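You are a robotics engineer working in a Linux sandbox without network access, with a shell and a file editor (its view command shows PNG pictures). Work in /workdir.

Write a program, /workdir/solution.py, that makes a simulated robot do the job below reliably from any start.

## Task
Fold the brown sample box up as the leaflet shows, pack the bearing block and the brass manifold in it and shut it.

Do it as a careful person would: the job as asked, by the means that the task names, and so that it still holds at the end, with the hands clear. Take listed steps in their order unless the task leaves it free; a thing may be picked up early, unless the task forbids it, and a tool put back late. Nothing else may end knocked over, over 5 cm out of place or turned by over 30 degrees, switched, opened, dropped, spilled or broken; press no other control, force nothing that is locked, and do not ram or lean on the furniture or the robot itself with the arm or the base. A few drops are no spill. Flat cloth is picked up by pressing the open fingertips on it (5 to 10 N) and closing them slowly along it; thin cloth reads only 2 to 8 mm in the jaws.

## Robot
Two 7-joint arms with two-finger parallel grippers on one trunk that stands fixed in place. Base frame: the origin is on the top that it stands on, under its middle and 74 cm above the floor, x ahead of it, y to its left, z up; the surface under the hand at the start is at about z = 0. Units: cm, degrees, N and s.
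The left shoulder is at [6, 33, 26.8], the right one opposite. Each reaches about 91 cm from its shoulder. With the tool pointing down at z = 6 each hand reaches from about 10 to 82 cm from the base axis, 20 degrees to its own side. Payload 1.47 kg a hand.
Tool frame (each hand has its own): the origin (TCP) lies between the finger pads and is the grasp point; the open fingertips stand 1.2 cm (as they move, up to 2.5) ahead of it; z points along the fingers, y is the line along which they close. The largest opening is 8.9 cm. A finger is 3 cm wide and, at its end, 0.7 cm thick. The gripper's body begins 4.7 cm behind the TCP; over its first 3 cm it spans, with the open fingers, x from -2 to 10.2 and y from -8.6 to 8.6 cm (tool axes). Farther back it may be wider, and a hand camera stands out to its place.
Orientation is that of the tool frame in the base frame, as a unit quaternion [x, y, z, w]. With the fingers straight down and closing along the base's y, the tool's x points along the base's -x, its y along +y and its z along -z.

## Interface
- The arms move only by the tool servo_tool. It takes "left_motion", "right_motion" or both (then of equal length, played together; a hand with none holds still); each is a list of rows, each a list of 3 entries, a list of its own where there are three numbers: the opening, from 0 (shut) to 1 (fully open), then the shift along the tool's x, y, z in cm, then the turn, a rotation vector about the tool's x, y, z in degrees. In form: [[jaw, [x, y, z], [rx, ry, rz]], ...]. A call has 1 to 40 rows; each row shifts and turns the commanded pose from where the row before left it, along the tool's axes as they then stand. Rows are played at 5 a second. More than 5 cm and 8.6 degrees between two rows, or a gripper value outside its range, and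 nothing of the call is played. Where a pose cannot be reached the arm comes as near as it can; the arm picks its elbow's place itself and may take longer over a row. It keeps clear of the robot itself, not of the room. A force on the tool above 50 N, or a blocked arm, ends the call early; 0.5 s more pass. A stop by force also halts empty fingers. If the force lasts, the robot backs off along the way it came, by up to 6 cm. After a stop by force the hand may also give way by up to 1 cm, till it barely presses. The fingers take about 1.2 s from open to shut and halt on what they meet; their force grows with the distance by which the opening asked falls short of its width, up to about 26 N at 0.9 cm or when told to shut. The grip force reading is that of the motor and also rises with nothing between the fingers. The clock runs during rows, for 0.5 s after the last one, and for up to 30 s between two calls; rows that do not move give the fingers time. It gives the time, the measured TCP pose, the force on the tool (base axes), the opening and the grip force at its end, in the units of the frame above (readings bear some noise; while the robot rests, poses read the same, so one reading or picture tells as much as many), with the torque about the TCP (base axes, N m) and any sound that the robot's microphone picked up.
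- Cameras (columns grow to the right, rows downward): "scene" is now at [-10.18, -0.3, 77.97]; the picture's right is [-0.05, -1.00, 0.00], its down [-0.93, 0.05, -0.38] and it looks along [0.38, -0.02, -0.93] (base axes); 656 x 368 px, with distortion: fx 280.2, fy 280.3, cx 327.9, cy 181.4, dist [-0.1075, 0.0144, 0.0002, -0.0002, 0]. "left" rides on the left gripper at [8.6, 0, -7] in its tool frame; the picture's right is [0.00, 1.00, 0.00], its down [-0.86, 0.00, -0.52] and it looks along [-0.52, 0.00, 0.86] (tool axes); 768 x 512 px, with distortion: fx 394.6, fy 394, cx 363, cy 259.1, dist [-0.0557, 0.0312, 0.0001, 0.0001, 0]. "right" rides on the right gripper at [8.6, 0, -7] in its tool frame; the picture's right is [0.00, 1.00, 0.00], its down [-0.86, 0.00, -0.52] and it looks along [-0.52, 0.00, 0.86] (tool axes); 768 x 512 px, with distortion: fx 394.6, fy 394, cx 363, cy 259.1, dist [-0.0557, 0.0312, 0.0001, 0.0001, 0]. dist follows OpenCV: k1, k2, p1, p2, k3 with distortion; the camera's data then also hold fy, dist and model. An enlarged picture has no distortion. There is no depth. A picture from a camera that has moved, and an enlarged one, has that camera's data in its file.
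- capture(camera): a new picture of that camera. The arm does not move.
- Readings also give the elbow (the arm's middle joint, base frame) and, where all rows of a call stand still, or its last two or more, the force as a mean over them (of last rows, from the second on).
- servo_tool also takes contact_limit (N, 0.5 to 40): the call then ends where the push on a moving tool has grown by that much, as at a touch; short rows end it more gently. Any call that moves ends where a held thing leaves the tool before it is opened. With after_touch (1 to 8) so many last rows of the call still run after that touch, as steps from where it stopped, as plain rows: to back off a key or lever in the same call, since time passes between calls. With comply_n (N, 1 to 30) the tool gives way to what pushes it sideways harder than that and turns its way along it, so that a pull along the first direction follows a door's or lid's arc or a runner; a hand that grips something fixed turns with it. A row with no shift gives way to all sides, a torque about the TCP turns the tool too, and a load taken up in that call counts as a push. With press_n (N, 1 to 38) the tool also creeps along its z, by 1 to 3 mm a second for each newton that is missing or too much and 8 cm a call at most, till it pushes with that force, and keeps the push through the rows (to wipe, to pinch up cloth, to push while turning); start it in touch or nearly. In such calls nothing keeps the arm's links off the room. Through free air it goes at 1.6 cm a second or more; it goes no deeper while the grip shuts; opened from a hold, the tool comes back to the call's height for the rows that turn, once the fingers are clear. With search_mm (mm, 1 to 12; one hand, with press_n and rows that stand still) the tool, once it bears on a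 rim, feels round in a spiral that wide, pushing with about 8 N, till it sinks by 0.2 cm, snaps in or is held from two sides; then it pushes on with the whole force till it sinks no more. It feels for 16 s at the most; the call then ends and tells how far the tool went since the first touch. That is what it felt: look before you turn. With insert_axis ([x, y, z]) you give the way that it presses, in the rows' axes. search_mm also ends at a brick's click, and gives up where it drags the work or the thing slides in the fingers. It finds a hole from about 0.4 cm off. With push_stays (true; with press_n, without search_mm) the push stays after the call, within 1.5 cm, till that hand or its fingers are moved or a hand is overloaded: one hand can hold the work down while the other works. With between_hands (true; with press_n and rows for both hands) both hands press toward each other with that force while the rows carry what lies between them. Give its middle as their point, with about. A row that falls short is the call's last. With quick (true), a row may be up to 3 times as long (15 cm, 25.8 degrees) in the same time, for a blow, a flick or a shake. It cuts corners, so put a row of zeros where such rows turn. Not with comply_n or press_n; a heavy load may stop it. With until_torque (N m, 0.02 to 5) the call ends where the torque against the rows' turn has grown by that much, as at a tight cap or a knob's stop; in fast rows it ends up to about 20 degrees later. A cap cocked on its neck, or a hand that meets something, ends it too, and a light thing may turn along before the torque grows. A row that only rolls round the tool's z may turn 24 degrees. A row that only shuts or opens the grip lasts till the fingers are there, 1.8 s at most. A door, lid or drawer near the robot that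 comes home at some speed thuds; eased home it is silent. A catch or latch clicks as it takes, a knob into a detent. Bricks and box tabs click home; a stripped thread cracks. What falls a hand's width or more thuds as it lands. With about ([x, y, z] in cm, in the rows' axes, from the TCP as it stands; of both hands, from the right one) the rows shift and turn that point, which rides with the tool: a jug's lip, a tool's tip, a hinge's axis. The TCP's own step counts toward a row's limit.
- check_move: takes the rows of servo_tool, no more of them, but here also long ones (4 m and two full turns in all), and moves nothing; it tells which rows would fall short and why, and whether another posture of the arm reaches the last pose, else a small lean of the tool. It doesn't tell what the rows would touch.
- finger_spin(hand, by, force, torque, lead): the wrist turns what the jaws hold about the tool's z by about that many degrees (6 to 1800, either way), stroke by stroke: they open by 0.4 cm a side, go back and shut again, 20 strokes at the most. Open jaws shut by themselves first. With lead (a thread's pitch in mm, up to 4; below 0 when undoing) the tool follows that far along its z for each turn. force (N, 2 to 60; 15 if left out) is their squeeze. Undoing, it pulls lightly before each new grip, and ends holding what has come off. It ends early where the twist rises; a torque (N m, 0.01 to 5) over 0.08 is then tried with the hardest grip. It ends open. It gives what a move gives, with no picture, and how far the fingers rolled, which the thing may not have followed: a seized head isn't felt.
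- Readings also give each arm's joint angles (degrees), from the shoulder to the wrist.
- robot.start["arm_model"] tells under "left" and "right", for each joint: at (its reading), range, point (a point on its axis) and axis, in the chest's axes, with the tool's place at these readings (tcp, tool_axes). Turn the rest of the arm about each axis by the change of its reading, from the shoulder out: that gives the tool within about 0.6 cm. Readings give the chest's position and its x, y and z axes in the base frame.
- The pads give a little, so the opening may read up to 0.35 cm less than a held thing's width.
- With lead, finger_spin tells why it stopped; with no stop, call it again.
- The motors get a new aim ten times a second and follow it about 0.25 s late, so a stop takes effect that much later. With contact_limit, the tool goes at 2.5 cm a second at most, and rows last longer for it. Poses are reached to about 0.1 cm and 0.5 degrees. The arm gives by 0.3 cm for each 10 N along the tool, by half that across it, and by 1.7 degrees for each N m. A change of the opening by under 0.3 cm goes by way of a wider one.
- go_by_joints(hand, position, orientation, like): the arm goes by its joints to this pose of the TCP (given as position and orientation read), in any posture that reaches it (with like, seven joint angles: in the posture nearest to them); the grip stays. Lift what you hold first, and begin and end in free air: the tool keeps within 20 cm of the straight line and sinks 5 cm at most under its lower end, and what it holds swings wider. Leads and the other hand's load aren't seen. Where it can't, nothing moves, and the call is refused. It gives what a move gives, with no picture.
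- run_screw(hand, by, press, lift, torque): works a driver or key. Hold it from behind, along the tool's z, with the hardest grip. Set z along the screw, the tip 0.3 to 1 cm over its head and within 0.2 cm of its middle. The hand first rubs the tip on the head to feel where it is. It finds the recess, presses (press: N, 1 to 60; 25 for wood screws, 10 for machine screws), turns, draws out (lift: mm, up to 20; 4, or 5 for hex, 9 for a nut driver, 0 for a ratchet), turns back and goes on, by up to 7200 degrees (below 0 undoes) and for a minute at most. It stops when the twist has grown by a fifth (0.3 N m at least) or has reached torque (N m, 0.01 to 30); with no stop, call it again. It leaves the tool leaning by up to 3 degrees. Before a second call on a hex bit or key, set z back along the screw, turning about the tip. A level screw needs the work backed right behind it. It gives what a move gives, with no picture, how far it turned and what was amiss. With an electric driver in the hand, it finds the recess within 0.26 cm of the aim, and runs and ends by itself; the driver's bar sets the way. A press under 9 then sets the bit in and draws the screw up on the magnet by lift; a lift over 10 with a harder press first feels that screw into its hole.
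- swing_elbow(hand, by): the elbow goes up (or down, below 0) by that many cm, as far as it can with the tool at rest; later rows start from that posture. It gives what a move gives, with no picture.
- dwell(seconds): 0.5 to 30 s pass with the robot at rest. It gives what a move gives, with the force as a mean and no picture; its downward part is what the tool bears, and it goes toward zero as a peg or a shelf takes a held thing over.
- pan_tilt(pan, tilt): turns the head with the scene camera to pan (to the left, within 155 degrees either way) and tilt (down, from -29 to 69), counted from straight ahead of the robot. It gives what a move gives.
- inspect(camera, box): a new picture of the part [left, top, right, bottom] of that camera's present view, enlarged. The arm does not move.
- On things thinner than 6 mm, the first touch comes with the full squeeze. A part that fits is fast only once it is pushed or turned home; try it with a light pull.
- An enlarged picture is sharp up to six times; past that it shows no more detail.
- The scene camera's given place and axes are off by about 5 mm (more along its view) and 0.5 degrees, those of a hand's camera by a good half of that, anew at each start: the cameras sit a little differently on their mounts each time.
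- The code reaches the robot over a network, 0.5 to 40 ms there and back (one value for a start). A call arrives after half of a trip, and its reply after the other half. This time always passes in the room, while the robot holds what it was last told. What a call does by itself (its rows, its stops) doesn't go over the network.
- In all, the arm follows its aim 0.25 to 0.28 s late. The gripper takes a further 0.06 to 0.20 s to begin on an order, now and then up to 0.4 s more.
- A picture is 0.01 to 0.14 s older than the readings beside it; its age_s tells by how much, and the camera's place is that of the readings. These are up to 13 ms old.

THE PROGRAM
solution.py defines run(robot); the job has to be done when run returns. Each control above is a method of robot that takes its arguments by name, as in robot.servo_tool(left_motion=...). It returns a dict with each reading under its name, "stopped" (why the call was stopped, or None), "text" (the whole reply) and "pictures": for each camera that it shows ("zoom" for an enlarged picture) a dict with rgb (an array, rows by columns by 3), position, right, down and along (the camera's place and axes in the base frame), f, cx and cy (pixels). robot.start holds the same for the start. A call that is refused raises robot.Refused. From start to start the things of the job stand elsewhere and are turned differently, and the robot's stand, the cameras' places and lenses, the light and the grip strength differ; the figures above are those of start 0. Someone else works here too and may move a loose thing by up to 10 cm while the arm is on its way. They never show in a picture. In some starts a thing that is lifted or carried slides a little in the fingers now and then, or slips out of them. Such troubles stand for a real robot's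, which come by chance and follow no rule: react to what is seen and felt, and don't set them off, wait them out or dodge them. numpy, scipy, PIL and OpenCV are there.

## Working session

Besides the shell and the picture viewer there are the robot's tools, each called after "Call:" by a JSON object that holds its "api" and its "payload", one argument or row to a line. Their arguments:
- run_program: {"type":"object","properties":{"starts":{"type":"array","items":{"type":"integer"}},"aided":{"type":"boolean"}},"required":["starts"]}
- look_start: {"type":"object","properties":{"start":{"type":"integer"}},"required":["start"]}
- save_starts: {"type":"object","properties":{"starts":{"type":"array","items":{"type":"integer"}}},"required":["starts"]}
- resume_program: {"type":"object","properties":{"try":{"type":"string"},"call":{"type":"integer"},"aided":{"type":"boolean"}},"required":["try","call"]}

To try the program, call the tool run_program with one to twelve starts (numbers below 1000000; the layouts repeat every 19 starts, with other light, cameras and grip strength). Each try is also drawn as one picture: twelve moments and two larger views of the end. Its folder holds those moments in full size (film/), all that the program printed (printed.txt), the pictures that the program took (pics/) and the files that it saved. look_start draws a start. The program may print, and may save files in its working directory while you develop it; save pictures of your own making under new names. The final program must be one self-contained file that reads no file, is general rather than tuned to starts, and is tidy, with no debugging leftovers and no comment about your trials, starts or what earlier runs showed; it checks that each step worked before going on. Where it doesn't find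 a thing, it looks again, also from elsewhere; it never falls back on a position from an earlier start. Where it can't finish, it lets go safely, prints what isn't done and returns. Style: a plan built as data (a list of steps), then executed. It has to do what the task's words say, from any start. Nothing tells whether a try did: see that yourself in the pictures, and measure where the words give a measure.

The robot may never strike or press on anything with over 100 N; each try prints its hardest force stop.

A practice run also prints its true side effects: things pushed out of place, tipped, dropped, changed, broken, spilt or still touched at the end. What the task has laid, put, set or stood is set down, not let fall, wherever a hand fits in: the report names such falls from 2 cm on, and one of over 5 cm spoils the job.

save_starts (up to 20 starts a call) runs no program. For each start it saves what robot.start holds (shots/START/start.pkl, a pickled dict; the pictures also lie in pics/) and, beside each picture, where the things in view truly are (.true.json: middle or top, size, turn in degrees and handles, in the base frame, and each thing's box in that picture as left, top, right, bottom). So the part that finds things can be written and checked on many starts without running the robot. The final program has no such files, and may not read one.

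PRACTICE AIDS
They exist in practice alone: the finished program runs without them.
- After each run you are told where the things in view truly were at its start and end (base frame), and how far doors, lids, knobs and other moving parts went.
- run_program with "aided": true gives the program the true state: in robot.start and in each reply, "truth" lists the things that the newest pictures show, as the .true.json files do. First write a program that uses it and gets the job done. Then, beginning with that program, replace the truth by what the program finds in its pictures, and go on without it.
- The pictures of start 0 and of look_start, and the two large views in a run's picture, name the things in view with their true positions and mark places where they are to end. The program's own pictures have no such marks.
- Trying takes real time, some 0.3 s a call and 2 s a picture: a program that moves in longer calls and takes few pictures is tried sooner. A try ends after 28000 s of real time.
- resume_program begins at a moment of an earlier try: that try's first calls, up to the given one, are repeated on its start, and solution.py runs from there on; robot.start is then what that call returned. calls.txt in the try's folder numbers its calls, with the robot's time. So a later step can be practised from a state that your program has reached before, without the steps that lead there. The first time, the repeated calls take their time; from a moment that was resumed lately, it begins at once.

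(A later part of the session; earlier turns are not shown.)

```bash
cd /workdir; cat src/f_fold.py
```

```text
# ---------------------------------------------------------------- folding

Station = namedtuple('Station', 'x y room')     # where the box lies for a step, and the room it needs before the leaflet
NEAR_SIDE, FAR_SIDE, FRONT = (Station(27, -2.5, room) for room in (14.5, 17.2, 13.1))
LID = Station(26, -16, 15.9)

Hold = namedtuple('Hold', 'side y lean')        # which hand holds the box down, where, and leaning how far to the lid
RIGHT_HOLD, LEFT_HOLD, LID_HOLD = Hold(-1, -5, -18), Hold(1, 5.5, 28), Hold(-1, 19, -15)
HOLDING_FORCE = 30

# Card springs back, so each panel is bent past its angle and kept there for some seconds.
Crease = namedtuple('Crease', 'station hold hinge out length camera aside lap bend seconds rest least')
CREASES = {
    'near wall': Crease(NEAR_SIDE, RIGHT_HOLD, (-8.65, -0.5), 180, 5.25, -90, -2, 1.6, 144.5, 6, 86, 78),
    'far wall': Crease(FAR_SIDE, RIGHT_HOLD, (8.65, -0.5), 0, 5.25, 90, 2, 1.6, 144.5, 6, 86, 78),
    'far wing': Crease(LID, LID_HOLD, (8.2, 23.5), 0, 4.45, 90, 0, 1.3, 153, 6, 92, 86),
    'near wing': Crease(LID, LID_HOLD, (-8.2, 23.5), 180, 4.45, -90, 0, 1.3, 153, 6, 92, 86),
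    'flap': Crease(LID, LID_HOLD, (0, 28.9), 90, 4.5, -90, 0, 1.3, 95, 1, 52, 38)}
WALL = 5.55                                     # from the hinge at a front or back wall's foot to that at its top


def forward(angle):
    """In the box's plane of y and z, the direction of a front panel that is raised by this angle."""
    return np.array([-cosd(angle), sind(angle)])


def backward(angle):
    return np.array([cosd(angle), sind(angle)])


def on_lid(back, lid, along):
    """The y and z of a point on the outside of the lid."""
    slope = back + lid
    return (8.15, CARD / 2) + WALL * backward(back) + along * backward(slope) + CARD / 2 * backward(slope - 90)


class Folder:
    """Folds and shuts the box. Mostly one hand holds it down while the other works, and looks from its own end."""

    def __init__(self, rig, table, mover):
        self.rig, self.table, self.mover, self.box = rig, table, mover, table.box
        self.hold = None
        self.unsure = ()
        self.locked = False

    def hand(self, side):
        return self.rig.left if side > 0 else self.rig.right

    def angle(self, hinge):
        return self.box.angles.get(hinge, 0)

    def look(self, expected=()):
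        """Has the free hands wait beside the box and look at it. The hinges being worked on may be at any angle."""
        box = self.box
        box.angles.update(expected)
        hands = [hand for hand in self.rig.hands if not self.hold or self.hold.side != hand.side]
        for hand in sorted(hands, key=lambda hand: -hand.side * hand.aim.p[1]):
            hand.travel(box.place.tool((0, 4 + 26 * hand.side, 25), down(90 * hand.side), opening=0), 22)
        views = self.table.views(*(hand.name for hand in hands))
        crease = self.angle('bottom') + self.angle('back')
        if 10 < crease < 60 and not self.hold:
            guess_angles(box, views, [{'bottom': crease, 'back': 0}, {'bottom': 0, 'back': crease}])
        springy = [name for name in (('bottom', 'back') if self.locked else ('far wall', 'near wall', 'front')) if self.angle(name) > 5]
        for _ in range(2):
            for hinge in self.unsure:
                guess_angles(box, views, [{hinge: angle} for angle in range(0, 111, 10)])
            found = self.table.follow(box, views, sorted({*springy, *self.unsure}))
        if not found:
            raise Trouble('lost sight of the box')

    def get_ready(self, station, hold, *hinges):
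        """Has the box lie at the station and be held as told, for work on these hinges. Returns the working hand."""
        box, self.unsure = self.box, hinges
        place = self.table.place_of(station) if station else box.place
        slack = (2, 8) if self.angle('bottom') + self.angle('back') > 10 else (1, 3.5)
        if hold != self.hold or not box.place.near(place, *slack):
            self.release()
        if not self.hold:
            self.look()
            if station and not box.place.near(place, *slack):
                self.mover.drag_box(place)
                self.look()
        if hold:
            self.hold_down(hold)
            return self.hand(-hold.side)
        return self.rig.right

    def hold_down(self, hold):
        hand, spot = self.hand(hold.side), np.array([0, hold.y, CARD + FINGER_END * abs(sind(hold.lean))])
        if self.hold:
            hand.bear_down(HOLDING_FORCE)
            return
        hinge, lid_up = np.array([0, 8.15, CARD / 2]), max(0, self.angle('back'))
        arc = [self.box.place.tool(hinge + turn(X, angle) @ (spot - hinge), down(0, hold.lean, 90), opening=0)
               for angle in np.linspace(lid_up, 0, 1 + int(lid_up / 3))]
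        hand.move(raised(backed(arc[0], 10), 22))
        if hand is self.rig.right:
            hand.centre_elbow()
        hand.move(backed(arc[0], 6), backed(arc[0], 2), backed(arc[0], 0.7), *arc, rest=3)
        self.hold = hold
        self.box.angles.update(bottom=self.angle('bottom') + lid_up, back=0)
        hand.bear_down(HOLDING_FORCE)
        show(hand, 'holds', self.box.place)  #D
        self.look()
        if np.linalg.norm(self.box.place.local(hand.at(TIP)) - spot) > 1.2:
            raise Trouble('the box is not held where it should be')

    def release(self):
        if self.hold:
            hand, self.hold = self.hand(self.hold.side), None
            hand.move(backed(hand.pose, 0.4), step=0.5)
            hand.move(backed(hand.aim, 10))

    def lift_edge(self, hand, hinge, length, camera, angle):
        """Presses a finger's pad on a flat panel's edge and takes that up by friction, so that it stays off the table."""
        R = down(camera, 6)

        def pad_at(out, z):
            return hinge.tool((out, 0, z), R, pad_end(R, X, 4), 4)

        def push():
            return hand.force @ hinge.axes[:, 0]

        hand.move(pad_at(length + 0.8, 12), pad_at(length + 0.8, 3))
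        low = 0.04
        for newtons in (13, 14, 15, 16, 16, 16):
            hand.move(pad_at(length + 0.8, 0.6), *(pad_at(length + gap, low) for gap in (0.7, 0.1, -0.45)), rest=3)
            show(hand, 'touch %.2f' % low, hinge)  #D
            height = hand.at(pad_end(R, X, 4))[2]
            if height > 0.17:
                low = max(-0.25, low - height + 0.08)
                continue
            pressed = length - 0.45 - min(0.8, 0.062 * (newtons - push()))
            hand.move(pad_at(pressed, low), rest=2)
            hand.move(*(pad_at(pressed - (length - 0.7) * (1 - cosd(a)), low + (length - 0.28) * sind(a))
                        for a in between(0, angle, 11)), rest=3)
            show(hand, 'lifted', hinge)  #D
            held = push() > 2
            hand.move(pad_at(length + 0.9, (length - 0.28) * sind(angle)))
            if held:
                hand.move(pad_at(length + 0.9, 12))
                return
        raise Trouble('the edge did not come up')

    def bend(self, hand, hinge, crease, start):
        """Pushes a raised panel over with the pad of the outer finger, and lets it come back slowly."""
        length, radius = crease.length, crease.length - crease.lap

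        def pad_at(out, z, lean=6):
            R = down(crease.camera, lean)
            return hinge.tool((out, 0, z), R, pad_end(R, X, 4), 4)

        def by_edge(a, gap=0.0):
            return pad_at(length * cosd(a) + gap, CARD / 2 + length * sind(a) - crease.lap)

        def by_face(a):
            out, z = radius * backward(a) + CARD / 2 * backward(a - 90)
            return pad_at(out, z + CARD / 2, 6 + max(0, a - 130) / 2)

        def reached():
            out, _, z = hinge.local(hand.at(pad_end(down(crease.camera), X, 4)))
            return azimuth((out, z - CARD / 2))

        start = np.clip(start - 12, 22, 80)
        hand.move(raised(by_edge(start, 1.2), 14), by_edge(start, 1.2))
        aim = crease.bend + 2
        hand.move(*map(by_edge, np.arange(start, 90, 6)), *map(by_face, np.linspace(90, aim, 9)), rest=3)
        for _ in range(4):
            if reached() > crease.bend - 1.5:
                break
            aim += min(8, 1.3 * (crease.bend - 0.5 - reached()))
            hand.move(by_face(aim), rest=3)
        show(hand, 'bent %.1f' % reached(), hinge)  #D
        self.rig.call('dwell', seconds=crease.seconds)
        hand.move(*map(by_face, between(aim, crease.rest - 17, 8)), rest=1)
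        hand.move(raised(hand.aim, 12))

    def fold(self, name):
        """Folds up a side wall, a wing of the lid or its flap."""
        crease = CREASES[name]
        hand = self.get_ready(crease.station, crease.hold, name)
        if self.angle(name) < 14:
            self.lift_edge(hand, self.box.place.moved(*crease.hinge, crease.out), crease.length, crease.camera, 50)
            self.look({name: 19})
            if self.angle(name) < 5:
                raise Trouble(f'the {name} still lies flat')
            self.get_ready(crease.station, crease.hold, name)
        self.bend(hand, self.box.place.moved(*crease.hinge, crease.out).moved(0, crease.aside), crease, self.angle(name))
        self.look({name: crease.rest})
        if self.angle(name) < crease.least:
            raise Trouble(f'the {name} stands at only {self.angle(name):.0f} degrees')

    def fold_ear(self, side, end):
        """Sweeps an ear inward with the shut fingers, low down so that its wall is not pushed over."""
        name = f'{side} {end} ear'
        s, e = (1 if side == 'far' else -1), (1 if end == 'back' else -1)
        camera, lean = (75, 19) if side == 'far' else (15, 10)
        hand = self.get_ready(FAR_SIDE if side == 'far' else FRONT, RIGHT_HOLD if end == 'back' else LEFT_HOLD, name)

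        def behind(a, z, gap=0.0):
            R = down(e * camera, np.interp(a, (40, 90, 140), (lean, 0, -8)), 90 - 90 * s)
            along, push = np.array([-s * sind(a), e * cosd(a), 0]), np.array([-s * cosd(a), -e * sind(a), 0])
            fingers = np.abs(push @ R[:, :2]) @ (1.5, np.interp(a, (40, 90, 140), (0.75, 1.2, 0.8)))
            return self.box.place.tool((8.8 * s, 7.85 * e, z) + 4 * along - (fingers + CARD / 2 + gap) * push, R, opening=0)

        hand.move(behind(-20, 12, 0.7), behind(-20, 4, 0.7), behind(-20, 0.9, 0.7))
        hand.move(*(behind(a, np.interp(a, (40, 90), (0.9, 1.6))) for a in np.linspace(-20, 150, 28)), rest=2)
        show(hand, 'ear', self.box.place)  #D
        self.rig.call('dwell', seconds=5)
        hand.move(*(behind(a, 1.6) for a in between(150, 95, 5)), behind(95, 1.6, 1), behind(95, 12, 1))
        self.look({name: 88})
        if self.angle(name) < 60:
            raise Trouble(f'the {name} still stands out')

    def straighten(self, side, hold):
        """Nudges a side wall upright again after its ears are in."""
        name, s = f'{side} wall', 1 if side == 'far' else -1
        hand = self.get_ready(FAR_SIDE if side == 'far' else FRONT, hold, name)

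        def beside(x, z):
            return self.box.place.tool((s * (x + 1.2), 4 * hand.side, z), down(90 * hand.side), opening=0)

        hand.move(beside(11.5, 12), beside(11.5, 2.2), beside(10.2, 2.2), beside(8.7, 2.2), rest=4)
        hand.move(beside(10.5, 2.2), beside(10.5, 12))
        self.look({name: 86})
        if self.angle(name) < 82:
            raise Trouble(f'the {name} leans out at {self.angle(name):.0f} degrees')

    def raise_front(self):
        """Takes up the end of the inner wall, and by that the front wall."""
        hand, reach, lap = self.get_ready(FRONT, LEFT_HOLD, 'front'), 10.7, 1.2
        if self.angle('front') < 10:
            self.lift_edge(hand, self.box.place.moved(0, -14.05, -90), 5.55, 90, 45)
            self.look({'strip': 5, 'inner': 8})
            self.get_ready(FRONT, LEFT_HOLD, 'front')
        hinge, R = self.box.place.moved(0, -8.15, -90), down(90, 10)

        def by_edge(a, gap=0.0):
            return hinge.tool((reach * cosd(a) + gap, 0, max(0.1, 0.1 + reach * sind(a) - lap)), R, pad_end(R, X, 4), 4)

        start = np.clip(self.angle('front'), 5, 60)
        hand.move(raised(by_edge(start, 1.8), 15), raised(by_edge(start, 1.8), 5), by_edge(start, 1.6), by_edge(start), rest=2)
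        hand.move(*(by_edge(a, -0.15) for a in between(start, 102, 24)), rest=2)
        show(hand, 'front', hinge)  #D
        self.rig.call('dwell', seconds=4)
        hand.move(*(by_edge(a, 0.5) for a in between(102, 40, 6)), raised(by_edge(40, 0.5), 15))
        self.look({'front': 46, 'strip': 9, 'inner': 10})
        if self.angle('front') < 32:
            raise Trouble('the front wall did not stay up')

    def curl_inner_wall(self):
        """Pushes the inner wall over the ears and down into the box, which leaves it hooked.

        Of the two creases on top, the outer one has to go first, so the fingers push close to it. It goes all the
        way only once the ears give, and they are jammed while the front wall bears on them; so the fingers draw back.
        """
        hand, R = self.get_ready(FRONT, LEFT_HOLD, 'front', 'inner'), down(0, 5, -90)

        def tips(*points):
            return [self.box.place.tool((0, y, z), R, opening=0) for y, z in points]

        hand.move(*tips((-19, 13), (-19, 6.5), (-17, 6.5)))
        hand.move(*tips((-14, 7.3), (-9, 7.5), (-7.4, 7.35), (-6.8, 7.05), (-6.3, 6.5), (-6.1, 6)), step=0.4, rest=1)
        show(hand, 'creased', self.box.place)  #D
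        for y, low_enough in ((-7, 5.5), (-7.3, 5.7), (-7.6, 5.8)):
            hand.move(*tips((y, 6.2), (y - 0.1, 5), (y, 4.6)), step=0.3, rest=5)
            show(hand, 'creased', self.box.place)  #D
            if hand.at(TIP)[2] < low_enough:
                break
        hand.move(*tips((y + 0.25, hand.at(TIP)[2] - 0.95)), step=0.3, rest=15)
        show(hand, 'creased', self.box.place)  #D
        hand.move(*tips((-5.4, 5.5), (-3.6, 5), (-3.3, 4.2), (-3.8, 3), (-4.8, 1.9)), step=0.4)
        self.rig.call('dwell', seconds=5)
        show(hand, 'curled', self.box.place)  #D
        resisted = np.linalg.norm(hand.force) > 2
        hand.move(*tips((-3.6, 2.8), (-3, 3.7), (-2.6, 4.7), (-2, 8), (-5, 13)), step=1.5)
        if not resisted:
            raise Trouble('the fingers missed the inner wall')
        self.look({'front': 52, 'strip': 57, 'inner': 30})

    def lock_inner_wall(self):
        """Pinches the inner wall against the front wall, strokes its tabs down into their slots and presses on top."""
        hand, box = self.get_ready(FRONT, LEFT_HOLD, 'front', 'inner'), self.box

        def jaws(y, z, opening, lean=0, squeeze=0.0):
            R = down(0, lean, -90)
            return box.place.tool((0, y, z), R, pad_end(R, -Y, opening), opening - squeeze)

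        if self.angle('front') < 70:
            self.rig.heard = ''
            hand.move(jaws(-13.5, 13, 8.6, 7), jaws(-13.5, 4, 8.6, 7))
            hand.move(*(jaws(-8.3 - 5.6 * cosd(a), z, opening, 7) for a, z, opening in np.linspace((45, 4, 8.6), (89, 4.7, 7), 9)), rest=2)
            hand.move(jaws(-8.35, 4.7, 6, 7), jaws(-8.35, 4.7, 5.5, 7, 0.7), rest=3)
            for z, opening, lean in ((3.7, 5.45, 6), (2.7, 5.2, 5), (1.8, 4.6, 4), (1, 3.8, 3), (0.6, 2.8, 2), (0.6, 2, 0), (0.7, 1.4, 0)):
                hand.move(jaws(-8.35, z, opening, lean, 0.5), step=0.3, rest=2)
                show(hand, 'roll', box.place)  #D
                if hand.width > opening + 1.8:
                    raise Trouble('the inner wall is wedged')
        else:
            hand.move(jaws(-9.2, 13, 4), jaws(-9.2, 0.8, 4))
        hand.move(jaws(-8.35, 0.8, 1, 0, 1), step=0.3, rest=4)
        show(hand, 'pinch', box.place)  #D
        if not 0.5 < hand.width < 1.4:
            raise Trouble('the inner wall does not lie against the front wall')
        for squeeze, newtons in ((0.4, 20), (0.7, 32)):
            hand.move(jaws(-8.35, 0.8, 1.5), jaws(-8.35, 2, 1.5), step=0.4, rest=1)
            hand.move(jaws(-8.35, 2, 0.9, 0, squeeze), rest=4)
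            hand.move(jaws(-8.35, 0.7, 0.9, 0, squeeze), step=0.15, rest=3, contact_limit=newtons)
            show(hand, 'seat', box.place)  #D
            if self.tabs_clicked():
                break
        hand.grip(3)
        hand.move(raised(hand.aim, 10.5))
        hand.grip(0)
        for x in (0, 3, -3):
            above, touch, pressed = (box.place.tool((x, -7.8, z), down(0), opening=0) for z in (8, 6.2, 5.1))
            hand.move(above, touch)
            hand.move(pressed, step=0.15, rest=8)
            show(hand, 'press', box.place)  #D
            hand.move(above, step=1)
            if self.tabs_clicked():
                break
        self.look({'front': 89.5, 'strip': 86, 'inner': 93})
        if self.angle('front') < 70:
            box.angles.update(strip=57, inner=50)
        if self.angle('front') < 70 or not self.tabs_clicked():
            raise Trouble('the tabs have not clicked home')
        self.locked = True
        box.angles.update({name: 90 for name, angle in box.angles.items() if angle > 60})

    def tabs_clicked(self):
        return self.rig.heard.count('click') >= 2

    def tip_tray(self, angles, seconds=0.0):
        """Pinches the far wall and turns the tray about the back wall's foot through these angles."""
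        hand = self.rig.right

        def pinch(angle, opening=None):
            tilt = turn(X, -angle)
            return self.box.place.tool((0, 8.15, CARD / 2) + tilt @ (8.65, -6.65, 1.85), tilt @ down(90, 37, -90), opening=opening)

        start = self.angle('bottom')
        self.mover.make_room_for(hand)
        hand.move(self.box.place.tool((6, -14, 24), down(0), opening=3), backed(pinch(start), 12), backed(pinch(start), 6))
        hand.move(pinch(start), step=2)
        hand.grip(0)
        show(hand, 'tray', self.box.place)  #D
        if not 0.1 < hand.width < 1:
            raise Trouble('the side wall is not in the fingers')
        for angle in angles:
            hand.move(*map(pinch, between(start, angle, int(abs(angle - start) / 5.5) + 1)), rest=1 + int(5 * seconds), carrying=True)
            start, seconds = angle, 0
        hand.grip(3)
        hand.move(backed(hand.aim, 10), self.box.place.tool((6, -6, 24), down(0)))

    def fold_back(self):
        """Creases the back wall by standing the tray on it. The box may then rest on its lid as well as on its bottom."""
        self.get_ready(LID, None, 'bottom')
        self.tip_tray((88, 38), seconds=2)
        self.look({'bottom': 33, 'back': 0})
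        if self.angle('bottom') + self.angle('back') < 20:
            raise Trouble('the back wall has not kept its crease')

    def set_upright(self):
        """Lays the box on its bottom again."""
        self.get_ready(None, None, 'bottom', 'back')
        if self.angle('bottom') > 5:
            self.tip_tray((0,))
            self.look({'back': self.angle('back') + self.angle('bottom'), 'bottom': 0})
        if self.angle('bottom') > 5:
            raise Trouble('the box does not lie on its bottom')
        self.box.angles['bottom'] = 0

    def shut(self):
        """The left hand swings the lid over and steadies it; the right stops the box, tucks the flap in and presses."""
        self.get_ready(None, None, 'back', 'lid')
        rig, left, right = self.rig, self.rig.left, self.rig.right
        x = np.clip(27.4 - self.box.place.x, 1, 3.5)

        def tip_at(yz, lean, side):
            R = down(0, lean, 90)
            return self.box.place.tool((x, *yz), R, TIP + side * FINGER_END * Y * np.sign(R[1, 1]), 0)

        def swinging(back, lid, along, lap, lean):
            return tip_at(on_lid(back, lid, along) - (0, lap), lean, -1)

        def spread(yz, lean, opening):
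            R = down(0, lean, 90)
            return self.box.place.tool((x, *yz), R, pad_end(R, -Y, opening), opening)

        def cupping(gap):
            point = on_lid(90, 90 - gap, 7.95)
            span = (8.35, 4.3) - point
            return spread(point, -azimuth(span), min(OPEN, np.linalg.norm(span)))

        def tucking(flap, lap):
            return tip_at(on_lid(88, 68, 15.1) + 4.5 * backward(156 + flap) + (0.2, -lap - 0.15), -20, 1)

        if not self.is_shut():
            right.move(tip_at((-12, 14), -42, 1), tip_at((-10, 4.3), -42, 1), tip_at((-8.35, 4.3), -42, 1))
            keys = [(min(30, self.angle('back')), 0, 15.2, 1, 24), (50, 6, 15.2, 1.6, 30), (62, 11, 15.2, 2.2, 35), (72, 16, 11.5, 0, 35),
                    (85, 25, 8, 0, 30), (90, 38, 6.3, 0, 25), (90, 52, 6.6, 0, 25), (90, 65, 7, 0, 22)]
            end = on_lid(*keys[0][:3])
            left.move(tip_at(end + (4, 9), 24, -1), tip_at(end + (2, -1), 24, -1), swinging(*keys[0]))
            left.move(*(swinging(*key) for key in through(keys[:-1], 6)), rest=1)
            rig.play({left: [swinging(*key) for key in through(keys[-2:], 6)], right: [tip_at((-10.5, 4.3), -42, 1)]}, rest=1)
            for hand in rig.hands: show(hand, 'swung', self.box.place)  #D
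            point = on_lid(*keys[-1][:3])
            left.move(*(spread(point, 20, opening) for opening in between(0, OPEN, 15)), rest=3)
            left.move(spread(point, 30, OPEN), cupping(24), step=1, swivel=4)
            right.move(tip_at((-12.5, 5), -38, 1), tip_at((-12.5, 9), -25, 1), tucking(35, 1.2))
            self.table.views('right', 'left')  #D
            right.move(*(tucking(*key) for key in through([(35, 1.2), (104, 0.7)], 12)), rest=2)
            for hand in rig.hands: show(hand, 'tucked', self.box.place)  #D
            self.table.views('right', 'left')  #D
            rig.play({left: [cupping(gap) for gap in between(24, 12, 8)], right: [tip_at((-6.4, 6.8), -25, 1)]}, rest=2)
            for hand in rig.hands: show(hand, 'lowered', self.box.place)  #D
            right.move(tip_at((-9, 7), -25, 1), step=0.6)
            self.table.views('right', 'left')  #D
            right.move(tip_at((-9, 11), -25, 1), tip_at((-5.5, 11), -20, -1), tip_at((-5.5, 9), -20, -1))
            right.move(tip_at((-5.5, 5.7), -20, -1), step=0.4, rest=6)
            for hand in rig.hands: show(hand, 'pressed', self.box.place)  #D
            left.shift(self.box.place.axes @ Y, step=0.5)
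            left.shift(self.box.place.axes @ (0, 8, 14))
            right.shift(2 * Z, step=0.5)
            self.look({'back': 88, 'lid': 92, 'flap': 88})
        if not self.is_shut():
            raise Trouble('the lid has not stayed shut')
        self.box.angles.update(back=88, lid=92)

    def is_shut(self):
        return self.angle('back') > 80 and self.angle('back') + self.angle('lid') > 172
```

```bash
cd /workdir; cat src/a_geom.py src/c_arm.py
```

```text
"""Folds the sample box as its leaflet shows, packs the bearing block and the manifold, and shuts it.

Units are cm, degrees and N. The box frame has its origin on the table under the middle of the box's
bottom, y toward the lid and x toward the side wall that is far from the robot while the box is folded.
The job is the list PLAN at the end of this file.
"""
import re
from collections import namedtuple
from itertools import product

import cv2
import numpy as np
from scipy.ndimage import maximum_filter1d
from scipy.optimize import least_squares
from scipy.spatial import ConvexHull
from scipy.spatial.transform import Rotation


class Trouble(Exception):
    """A step did not go as meant."""


# ---------------------------------------------------------------- geometry

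X, Y, Z = np.eye(3)
OPEN = 8.89                      # widest opening of the jaws
TIP = np.array([0, 0, 2.45])     # end of the shut fingers, in the tool frame
WRIST = 24.7                     # from the TCP back to the wrist's joint
SHOULDER = 13                    # room that an arm needs round its shoulder and upper arm
FINGER_END = 0.65                # thickness of a finger at its end
CAMERA = np.array([8.6, 0, -7])  # a hand's camera, in the tool frame
CAMERA_PITCH = 31.1              # angle between that camera and the fingers

Pose = namedtuple('Pose', 'p R opening', defaults=[None])


def sind(a):
    return np.sin(np.radians(a))


def cosd(a):
    return np.cos(np.radians(a))


def wrap(a, period=360):
    return (a + period / 2) % period - period / 2


def unit(v):
    return np.asarray(v, float) / np.linalg.norm(v)


def heading(azimuth):
    return np.array([cosd(azimuth), sind(azimuth), 0])


def azimuth(v):
    return np.degrees(np.arctan2(v[1], v[0]))


def turn(axis, angle):
    return Rotation.from_rotvec(unit(axis) * np.radians(angle)).as_matrix()


def tool_axes(z, x):
    z = unit(z)
    x = unit(x - z * (x @ z))
    return np.column_stack([x, np.cross(z, x), z])


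def down(camera, lean=0, toward=0):
    """Fingers down, the camera on the side of one azimuth, the wrist leaning toward another."""
    return turn(heading(toward + 90), lean) @ tool_axes(-Z, heading(camera))


def finger_reach(opening):
    """How far the fingertips stand ahead of the TCP."""
    return np.sqrt(5.5 ** 2 - (0.49 * opening - 0.81) ** 2) - 3.0


def pad_end(R, side, opening):
    """In the tool frame, the end of the pad of the finger that lies toward side."""
    return np.array([0, np.sign(R[:, 1] @ side) * opening / 2, finger_reach(opening)])


def between(a, b, count):
    """Evenly spaced values after a, up to and with b."""
    return np.linspace(a, b, count + 1)[1:]


def raised(pose, height):
    return pose._replace(p=np.r_[pose.p[:2], max(height, pose.p[2])])


def backed(pose, distance):
    return pose._replace(p=pose.p - distance * pose.R[:, 2])


def divide(way, step, swivel):
    """The way after its first pose, as poses that lie no more than a step and a swivel apart."""
    last, poses = way[0], []
    for pose in way[1:]:
        opening = last.opening if pose.opening is None else pose.opening
        spin = Rotation.from_matrix(last.R.T @ pose.R).as_rotvec()
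        rows = max(np.linalg.norm(pose.p - last.p) / step, np.degrees(np.linalg.norm(spin)) / swivel)
        for part in between(0, 1, max(1, int(np.ceil(rows - 1e-6)))):
            R = last.R @ Rotation.from_rotvec(spin * part).as_matrix()
            poses.append(Pose(last.p + part * (pose.p - last.p), R, opening))
        last = poses[-1]
    return poses


def through(keys, count):
    """Rows of values that run evenly through the key rows, count of them from each to the next."""
    return [row for a, b in zip(keys, keys[1:]) for row in between(a, b, count)]


class Place(namedtuple('Place', 'x y yaw')):
    """A frame that lies on the table."""

    @property
    def origin(self):
        return np.array([self.x, self.y, 0.0])

    @property
    def axes(self):
        c, s = cosd(self.yaw), sind(self.yaw)
        return np.array([[c, -s, 0], [s, c, 0], [0, 0, 1]])

    def world(self, points):
        return np.asarray(points, float) @ self.axes.T + self.origin

    def local(self, points):
        return (np.asarray(points, float) - self.origin) @ self.axes

    def tool(self, point, R, tool_point=TIP, opening=None):
        """The pose that brings a point of the tool, turned as R, to a point of this frame."""
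        R = self.axes @ R
        return Pose(self.world(point) - R @ tool_point, R, opening)

    def toward(self, other, part):
        return Place(self.x + part * (other.x - self.x), self.y + part * (other.y - self.y),
                     self.yaw + part * wrap(other.yaw - self.yaw))

    def moved(self, x, y, yaw=0):
        return Place(*self.world((x, y, 0))[:2], self.yaw + yaw)

    def near(self, other, distance, angle):
        return self.distance(other) < distance and abs(wrap(self.yaw - other.yaw)) < angle

    def distance(self, other):
        return np.hypot(self.x - other.x, self.y - other.y)


BASE = Place(0, 0, 0)


def rectangle(x0, x1, y0, y1):
    return [(x0, y0), (x1, y0), (x1, y1), (x0, y1)]


def at_height(points, z):
    return np.array([(x, y, z) for x, y in points], float)


def footprint(corners, grid, margin=0.0):
    """Which points of the grid lie under these convex parts, or within a margin of them."""
    covered = np.zeros(grid.shape[:-1], bool)
    for part in corners:
        sides = ConvexHull(part[:, :2], qhull_options='QJ').equations
        covered |= (grid[..., :2] @ sides[:, :2].T + sides[:, 2]).max(axis=-1) < margin
    return covered


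def grid_of(x0, x1, y0, y1, pitch):
    x, y = np.meshgrid(np.arange(x0, x1, pitch), np.arange(y0, y1, pitch), indexing='ij')
    return np.dstack([x, y, 0 * x])


# ---------------------------------------------------------------- arms

class Linkage:
    """The joints of one arm, to tell beforehand where it reaches and what it would touch."""

    def __init__(self, model, chest):
        self.zero = np.array(model['at'])
        self.low, self.high = np.array(model['range']).T + [[3], [-3]]
        self.points = np.array(model['point']) + chest
        self.axes = np.array([unit(axis) for axis in model['axis']])
        self.tcp = np.array(model['tcp']) + chest
        self.tool = Rotation.from_matrix(np.array(model['tool_axes']).T).as_matrix()
        self.shoulder, self.foot = self.points[1], self.points[0] * [1, 1, 0]

    def forward(self, joints):
        """The tool's pose, and a point and the direction of each joint's axis."""
        turns = Rotation.from_rotvec(self.axes * np.radians(joints - self.zero)[:, None]).as_matrix()
        R, shift, points, axes = np.eye(3), np.zeros(3), np.empty((7, 3)), np.empty((7, 3))
        for i in range(7):
            points[i], axes[i] = R @ self.points[i] + shift, R @ self.axes[i]
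            R = R @ turns[i]
            shift = points[i] - R @ self.points[i]
        return Pose(R @ self.tcp + shift, R @ self.tool), points, axes

    def solve(self, pose, joints):
        """Joint angles near the given ones that reach the pose, or None."""
        for count in range(30):
            now, points, axes = self.forward(joints)
            miss = np.r_[pose.p - now.p, 20 * Rotation.from_matrix(pose.R @ now.R.T).as_rotvec()]
            if np.linalg.norm(miss) < 0.05:
                return joints
            jacobian = np.vstack([np.cross(axes, now.p - points).T, 20 * axes.T])
            elbow_up = np.eye(7)[2] * np.radians(np.clip(-joints[2], -10, 10)) * (count < 3)
            step = np.degrees(elbow_up + jacobian.T @ np.linalg.solve(jacobian @ jacobian.T + 2 * np.eye(6), miss - jacobian @ elbow_up))
            joints = np.clip(joints + step * min(1, 25 / np.abs(step).max()), self.low, self.high)
        return None

    def bearing(self, pose):
        """The angle of the first joint at which the arm faces its wrist."""
        return self.axes[0][2] * azimuth(pose.p - WRIST * pose.R[:, 2] - self.foot)

    def posture(self, pose):
        """Joint angles that reach the pose with the elbow up, or None."""
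        seed = np.array([self.bearing(pose), -10, 0, 120, 0, 70, 0])
        found = [self.solve(pose, seed + np.r_[np.zeros(6), roll]) for roll in (-120, 0, 120)]
        found = [joints for joints in found if joints is not None and abs(joints[2]) < 35]
        return min(found, key=lambda joints: np.abs(joints - seed)[:6].sum(), default=None)

    def follow(self, poses, joints):
        """The joint angles all along the poses, starting from these, or None where the arm would have to twist or cramp."""
        along = []
        for pose in poses:
            joints = None if joints is None else self.solve(pose, joints)
            if joints is None or np.linalg.norm(pose.p - WRIST * pose.R[:, 2] - self.shoulder) < 21:
                return None
            if abs(joints[2]) > 60 or abs(wrap(joints[0] - self.bearing(pose))) > 60 or abs(joints[6]) > 170:
                return None
            along.append(joints)
        return along

    def balls(self, joints, opening):
        """Balls (x, y, z, radius) that cover the hand and the forearm."""
        pose, points, _ = self.forward(joints)
        hand = [(-3.3, 0, -10, 2.6), (5, 0, -9, 2.5), (9, 0, -8.2, 2.8)]
        hand += [(0, 0, z, 4.7) for z in (-16, -21, -25)]
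        for side in (-1, 1):
            hand += [(x, side * (opening / 2 + 0.5), z, 0.8) for x in (-0.8, 0.8) for z in (1.3, -0.5)]
            hand += [(0, side * (3.4 + 0.4 * opening), -5.4, 1.7), (0, side * 2.2, -7.5, 3), (0, side * 2.2, -11.5, 3.2)]
        hand = np.array(hand)
        hand[:, :3] = hand[:, :3] @ pose.R.T + pose.p
        forearm = np.linspace(points[5], points[3], 6)[:4]
        return np.vstack([hand, np.c_[forearm, np.full(4, 5.0)]])


class Rig:
    """The robot and its newest readings."""

    def __init__(self, robot):
        self.robot = robot
        self.readings = robot.start
        self.heard = ''
        self.left, self.right = self.hands = Hand(self, 'left'), Hand(self, 'right')

    def call(self, control, **arguments):
        try:
            self.readings = getattr(self.robot, control)(**arguments)
        except self.robot.Refused as refusal:
            raise Trouble(f'{control} was refused: {refusal}')
        self.heard += self.readings.get('heard') or ''
        note(self.readings)  #D
        if self.readings['stopped']:
            for hand in self.hands:
                hand.take_aim_from_readings()
        return self.readings['stopped']

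    def play(self, ways, step=4.5, swivel=8.0, rest=0, carrying=False, at_best=False, **options):
        """Moves the hands together along their ways. Returns whether a touch or their reach ended that early."""
        ways = {hand: divide([hand.aim, *way], step, swivel) for hand, way in ways.items()}
        count = max(len(way) for way in ways.values()) + rest
        for hand, way in ways.items():
            way += (way[-1:] or [hand.aim]) * (count - len(way))
        while any(ways.values()):
            aims = {hand: [hand.aim] for hand in self.hands}
            rows = {f'{hand.name}_motion': [hand.row_to(pose) for pose in way[:40]] for hand, way in ways.items()}
            stopped = self.call('servo_tool', **rows, **options)
            if 'out of reach' in self.readings['text']:
                for hand in ways:
                    hand.take_aim_from_readings()
                if not at_best:
                    raise Trouble('a pose was out of reach')
                return True
            if stopped and 'left the tool' in stopped:
                if carrying:
                    raise Trouble('what was held slipped from the fingers')
                row = re.search(r'row (\d+)', self.readings['text'])
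                aims.update({hand: way[int(row.group(1)) if row else 1:] or way[-1:] for hand, way in ways.items()})
                return self.play(aims, step + 0.1, swivel + 0.1, **options)
            if stopped and 'contact_limit' in options:
                return True
            if stopped:
                raise Trouble(stopped)
            ways = {hand: way[40:] for hand, way in ways.items()}
        return False


class Hand:
    """One arm with its gripper; aim is the pose that it was last told, and astray whether a stop has made that unsure."""

    def __init__(self, rig, name):
        self.rig, self.name = rig, name
        self.side = 1 if name == 'left' else -1
        self.arm = Linkage(rig.readings['arm_model'][name], np.array(rig.readings['chest position']))
        self.aim = self.pose._replace(opening=min(OPEN, self.width))
        self.loaded, self.astray = False, True

    def reading(self, what):
        return np.array(self.rig.readings[f'{self.name}_{what}'], float)

    @property
    def other(self):
        return self.rig.right if self is self.rig.left else self.rig.left

    @property
    def pose(self):
        return Pose(self.reading('position'), Rotation.from_quat(self.reading('orientation')).as_matrix())

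    @property
    def width(self):
        return float(self.reading('gripper_width'))

    @property
    def force(self):
        return self.reading('mean force' if f'{self.name}_mean force' in self.rig.readings else 'contact_force')

    def at(self, tool_point):
        return self.pose.p + self.pose.R @ tool_point

    def kept_off(self, pose):
        """The pose, moved outward where the wrist would be too near the arm's own foot."""
        outward = (pose.p - WRIST * pose.R[:, 2] - self.arm.foot) * (1, 1, 0)
        return pose._replace(p=pose.p + max(0, 26 - np.linalg.norm(outward)) * unit(outward))

    def take_aim_from_readings(self):
        self.aim, self.astray = self.pose._replace(opening=self.aim.opening), True

    def row_to(self, pose):
        last, self.aim = self.aim, pose
        return [float(np.clip(pose.opening / OPEN, 0, 1)), (last.R.T @ (pose.p - last.p)).tolist(),
                np.degrees(Rotation.from_matrix(last.R.T @ pose.R).as_rotvec()).tolist()]

    def move(self, *way, **options):
        return self.rig.play({self: way}, **options)

    def shift(self, by, **options):
        return self.move(self.aim._replace(p=self.aim.p + by), **options)

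    def grip(self, opening):
        self.move(self.aim._replace(opening=opening))
        if opening > self.width + 0.5:
            self.move(rest=4)

    def travel(self, pose, height=37):
        """Goes to a pose in free air by way of a height that clears what stands on the table, and keeps the elbow up."""
        if np.linalg.norm(self.aim.p - pose.p) < 2 and np.trace(self.aim.R.T @ pose.R) > 2.99:
            return
        risen, above = raised(self.aim, height), raised(pose, height)
        if self.astray:
            self.move(risen, at_best=True)
            self.go_by_joints(self.aim, self.reading('joint angles'))
        if abs(self.reading('joint angles')[2]) > 35:
            self.move(risen, at_best=True)
            self.rig.call('swing_elbow', hand=self.name, by=30)
            show(self, 'elbow')  #D
        if self.arm.follow(divide([self.aim, risen, above, pose], 8, 20), self.reading('joint angles')):
            self.move(risen, above, pose)
            return
        risen, above = raised(risen, 37), raised(above, 37)
        joints = self.arm.posture(above)
        if joints is None:
            raise Trouble(f'the {self.name} arm does not reach {pose.p.round()}')
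        self.move(risen, at_best=True)
        log('   by joints', self.name, self.reading('joint angles').round(), joints.round())  #D
        self.go_by_joints(above, joints)
        self.move(pose)

    def centre_elbow(self):
        joints = self.arm.posture(self.aim)
        if joints is not None and np.abs(joints - self.reading('joint angles')).max() < 60:
            self.go_by_joints(self.aim, joints)

    def go_by_joints(self, pose, joints):
        stopped = self.rig.call('go_by_joints', hand=self.name, position=pose.p.tolist(),
                                orientation=Rotation.from_matrix(pose.R).as_quat().tolist(), like=joints.tolist())
        if stopped:
            raise Trouble(stopped)
        self.aim, self.astray = pose._replace(opening=self.aim.opening), False

    def let_go(self):
        """Sets down what the hand carries, frees what it grips and draws back."""
        if self.loaded and self.width > 1:
            self.shift(-self.aim.p[2] * Z, step=0.5, contact_limit=5)
        self.loaded = False
        if self.width > self.aim.opening + 0.15:
            self.grip(min(OPEN, self.width + 2))
        if self.aim.p[2] < 24 and self.move(backed(self.aim, 6), raised(backed(self.aim, 6), 24), step=3, at_best=True):
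            into_the_open = unit((self.arm.foot + 40 * X - self.aim.p) * (1, 1, 0))
            self.move(raised(self.aim._replace(p=self.aim.p + 14 * into_the_open), 24), step=3, at_best=True)

    def bear_down(self, newtons):
        """Presses straight down, without pushing sideways, on what the fingertips touch."""
        for _ in range(9):
            miss = newtons * Z - self.force
            if abs(miss[2]) < 3 and np.hypot(*miss[:2]) < 2.5:
                return
            self.shift(np.clip(-miss * [0.04, 0.04, 0.022], -0.3, 0.3), step=0.3, rest=3)
            show(self, 'bear')  #D
        if self.force[2] < 0.7 * newtons:
            raise Trouble(f'the {self.name} hand found nothing to press on')
```

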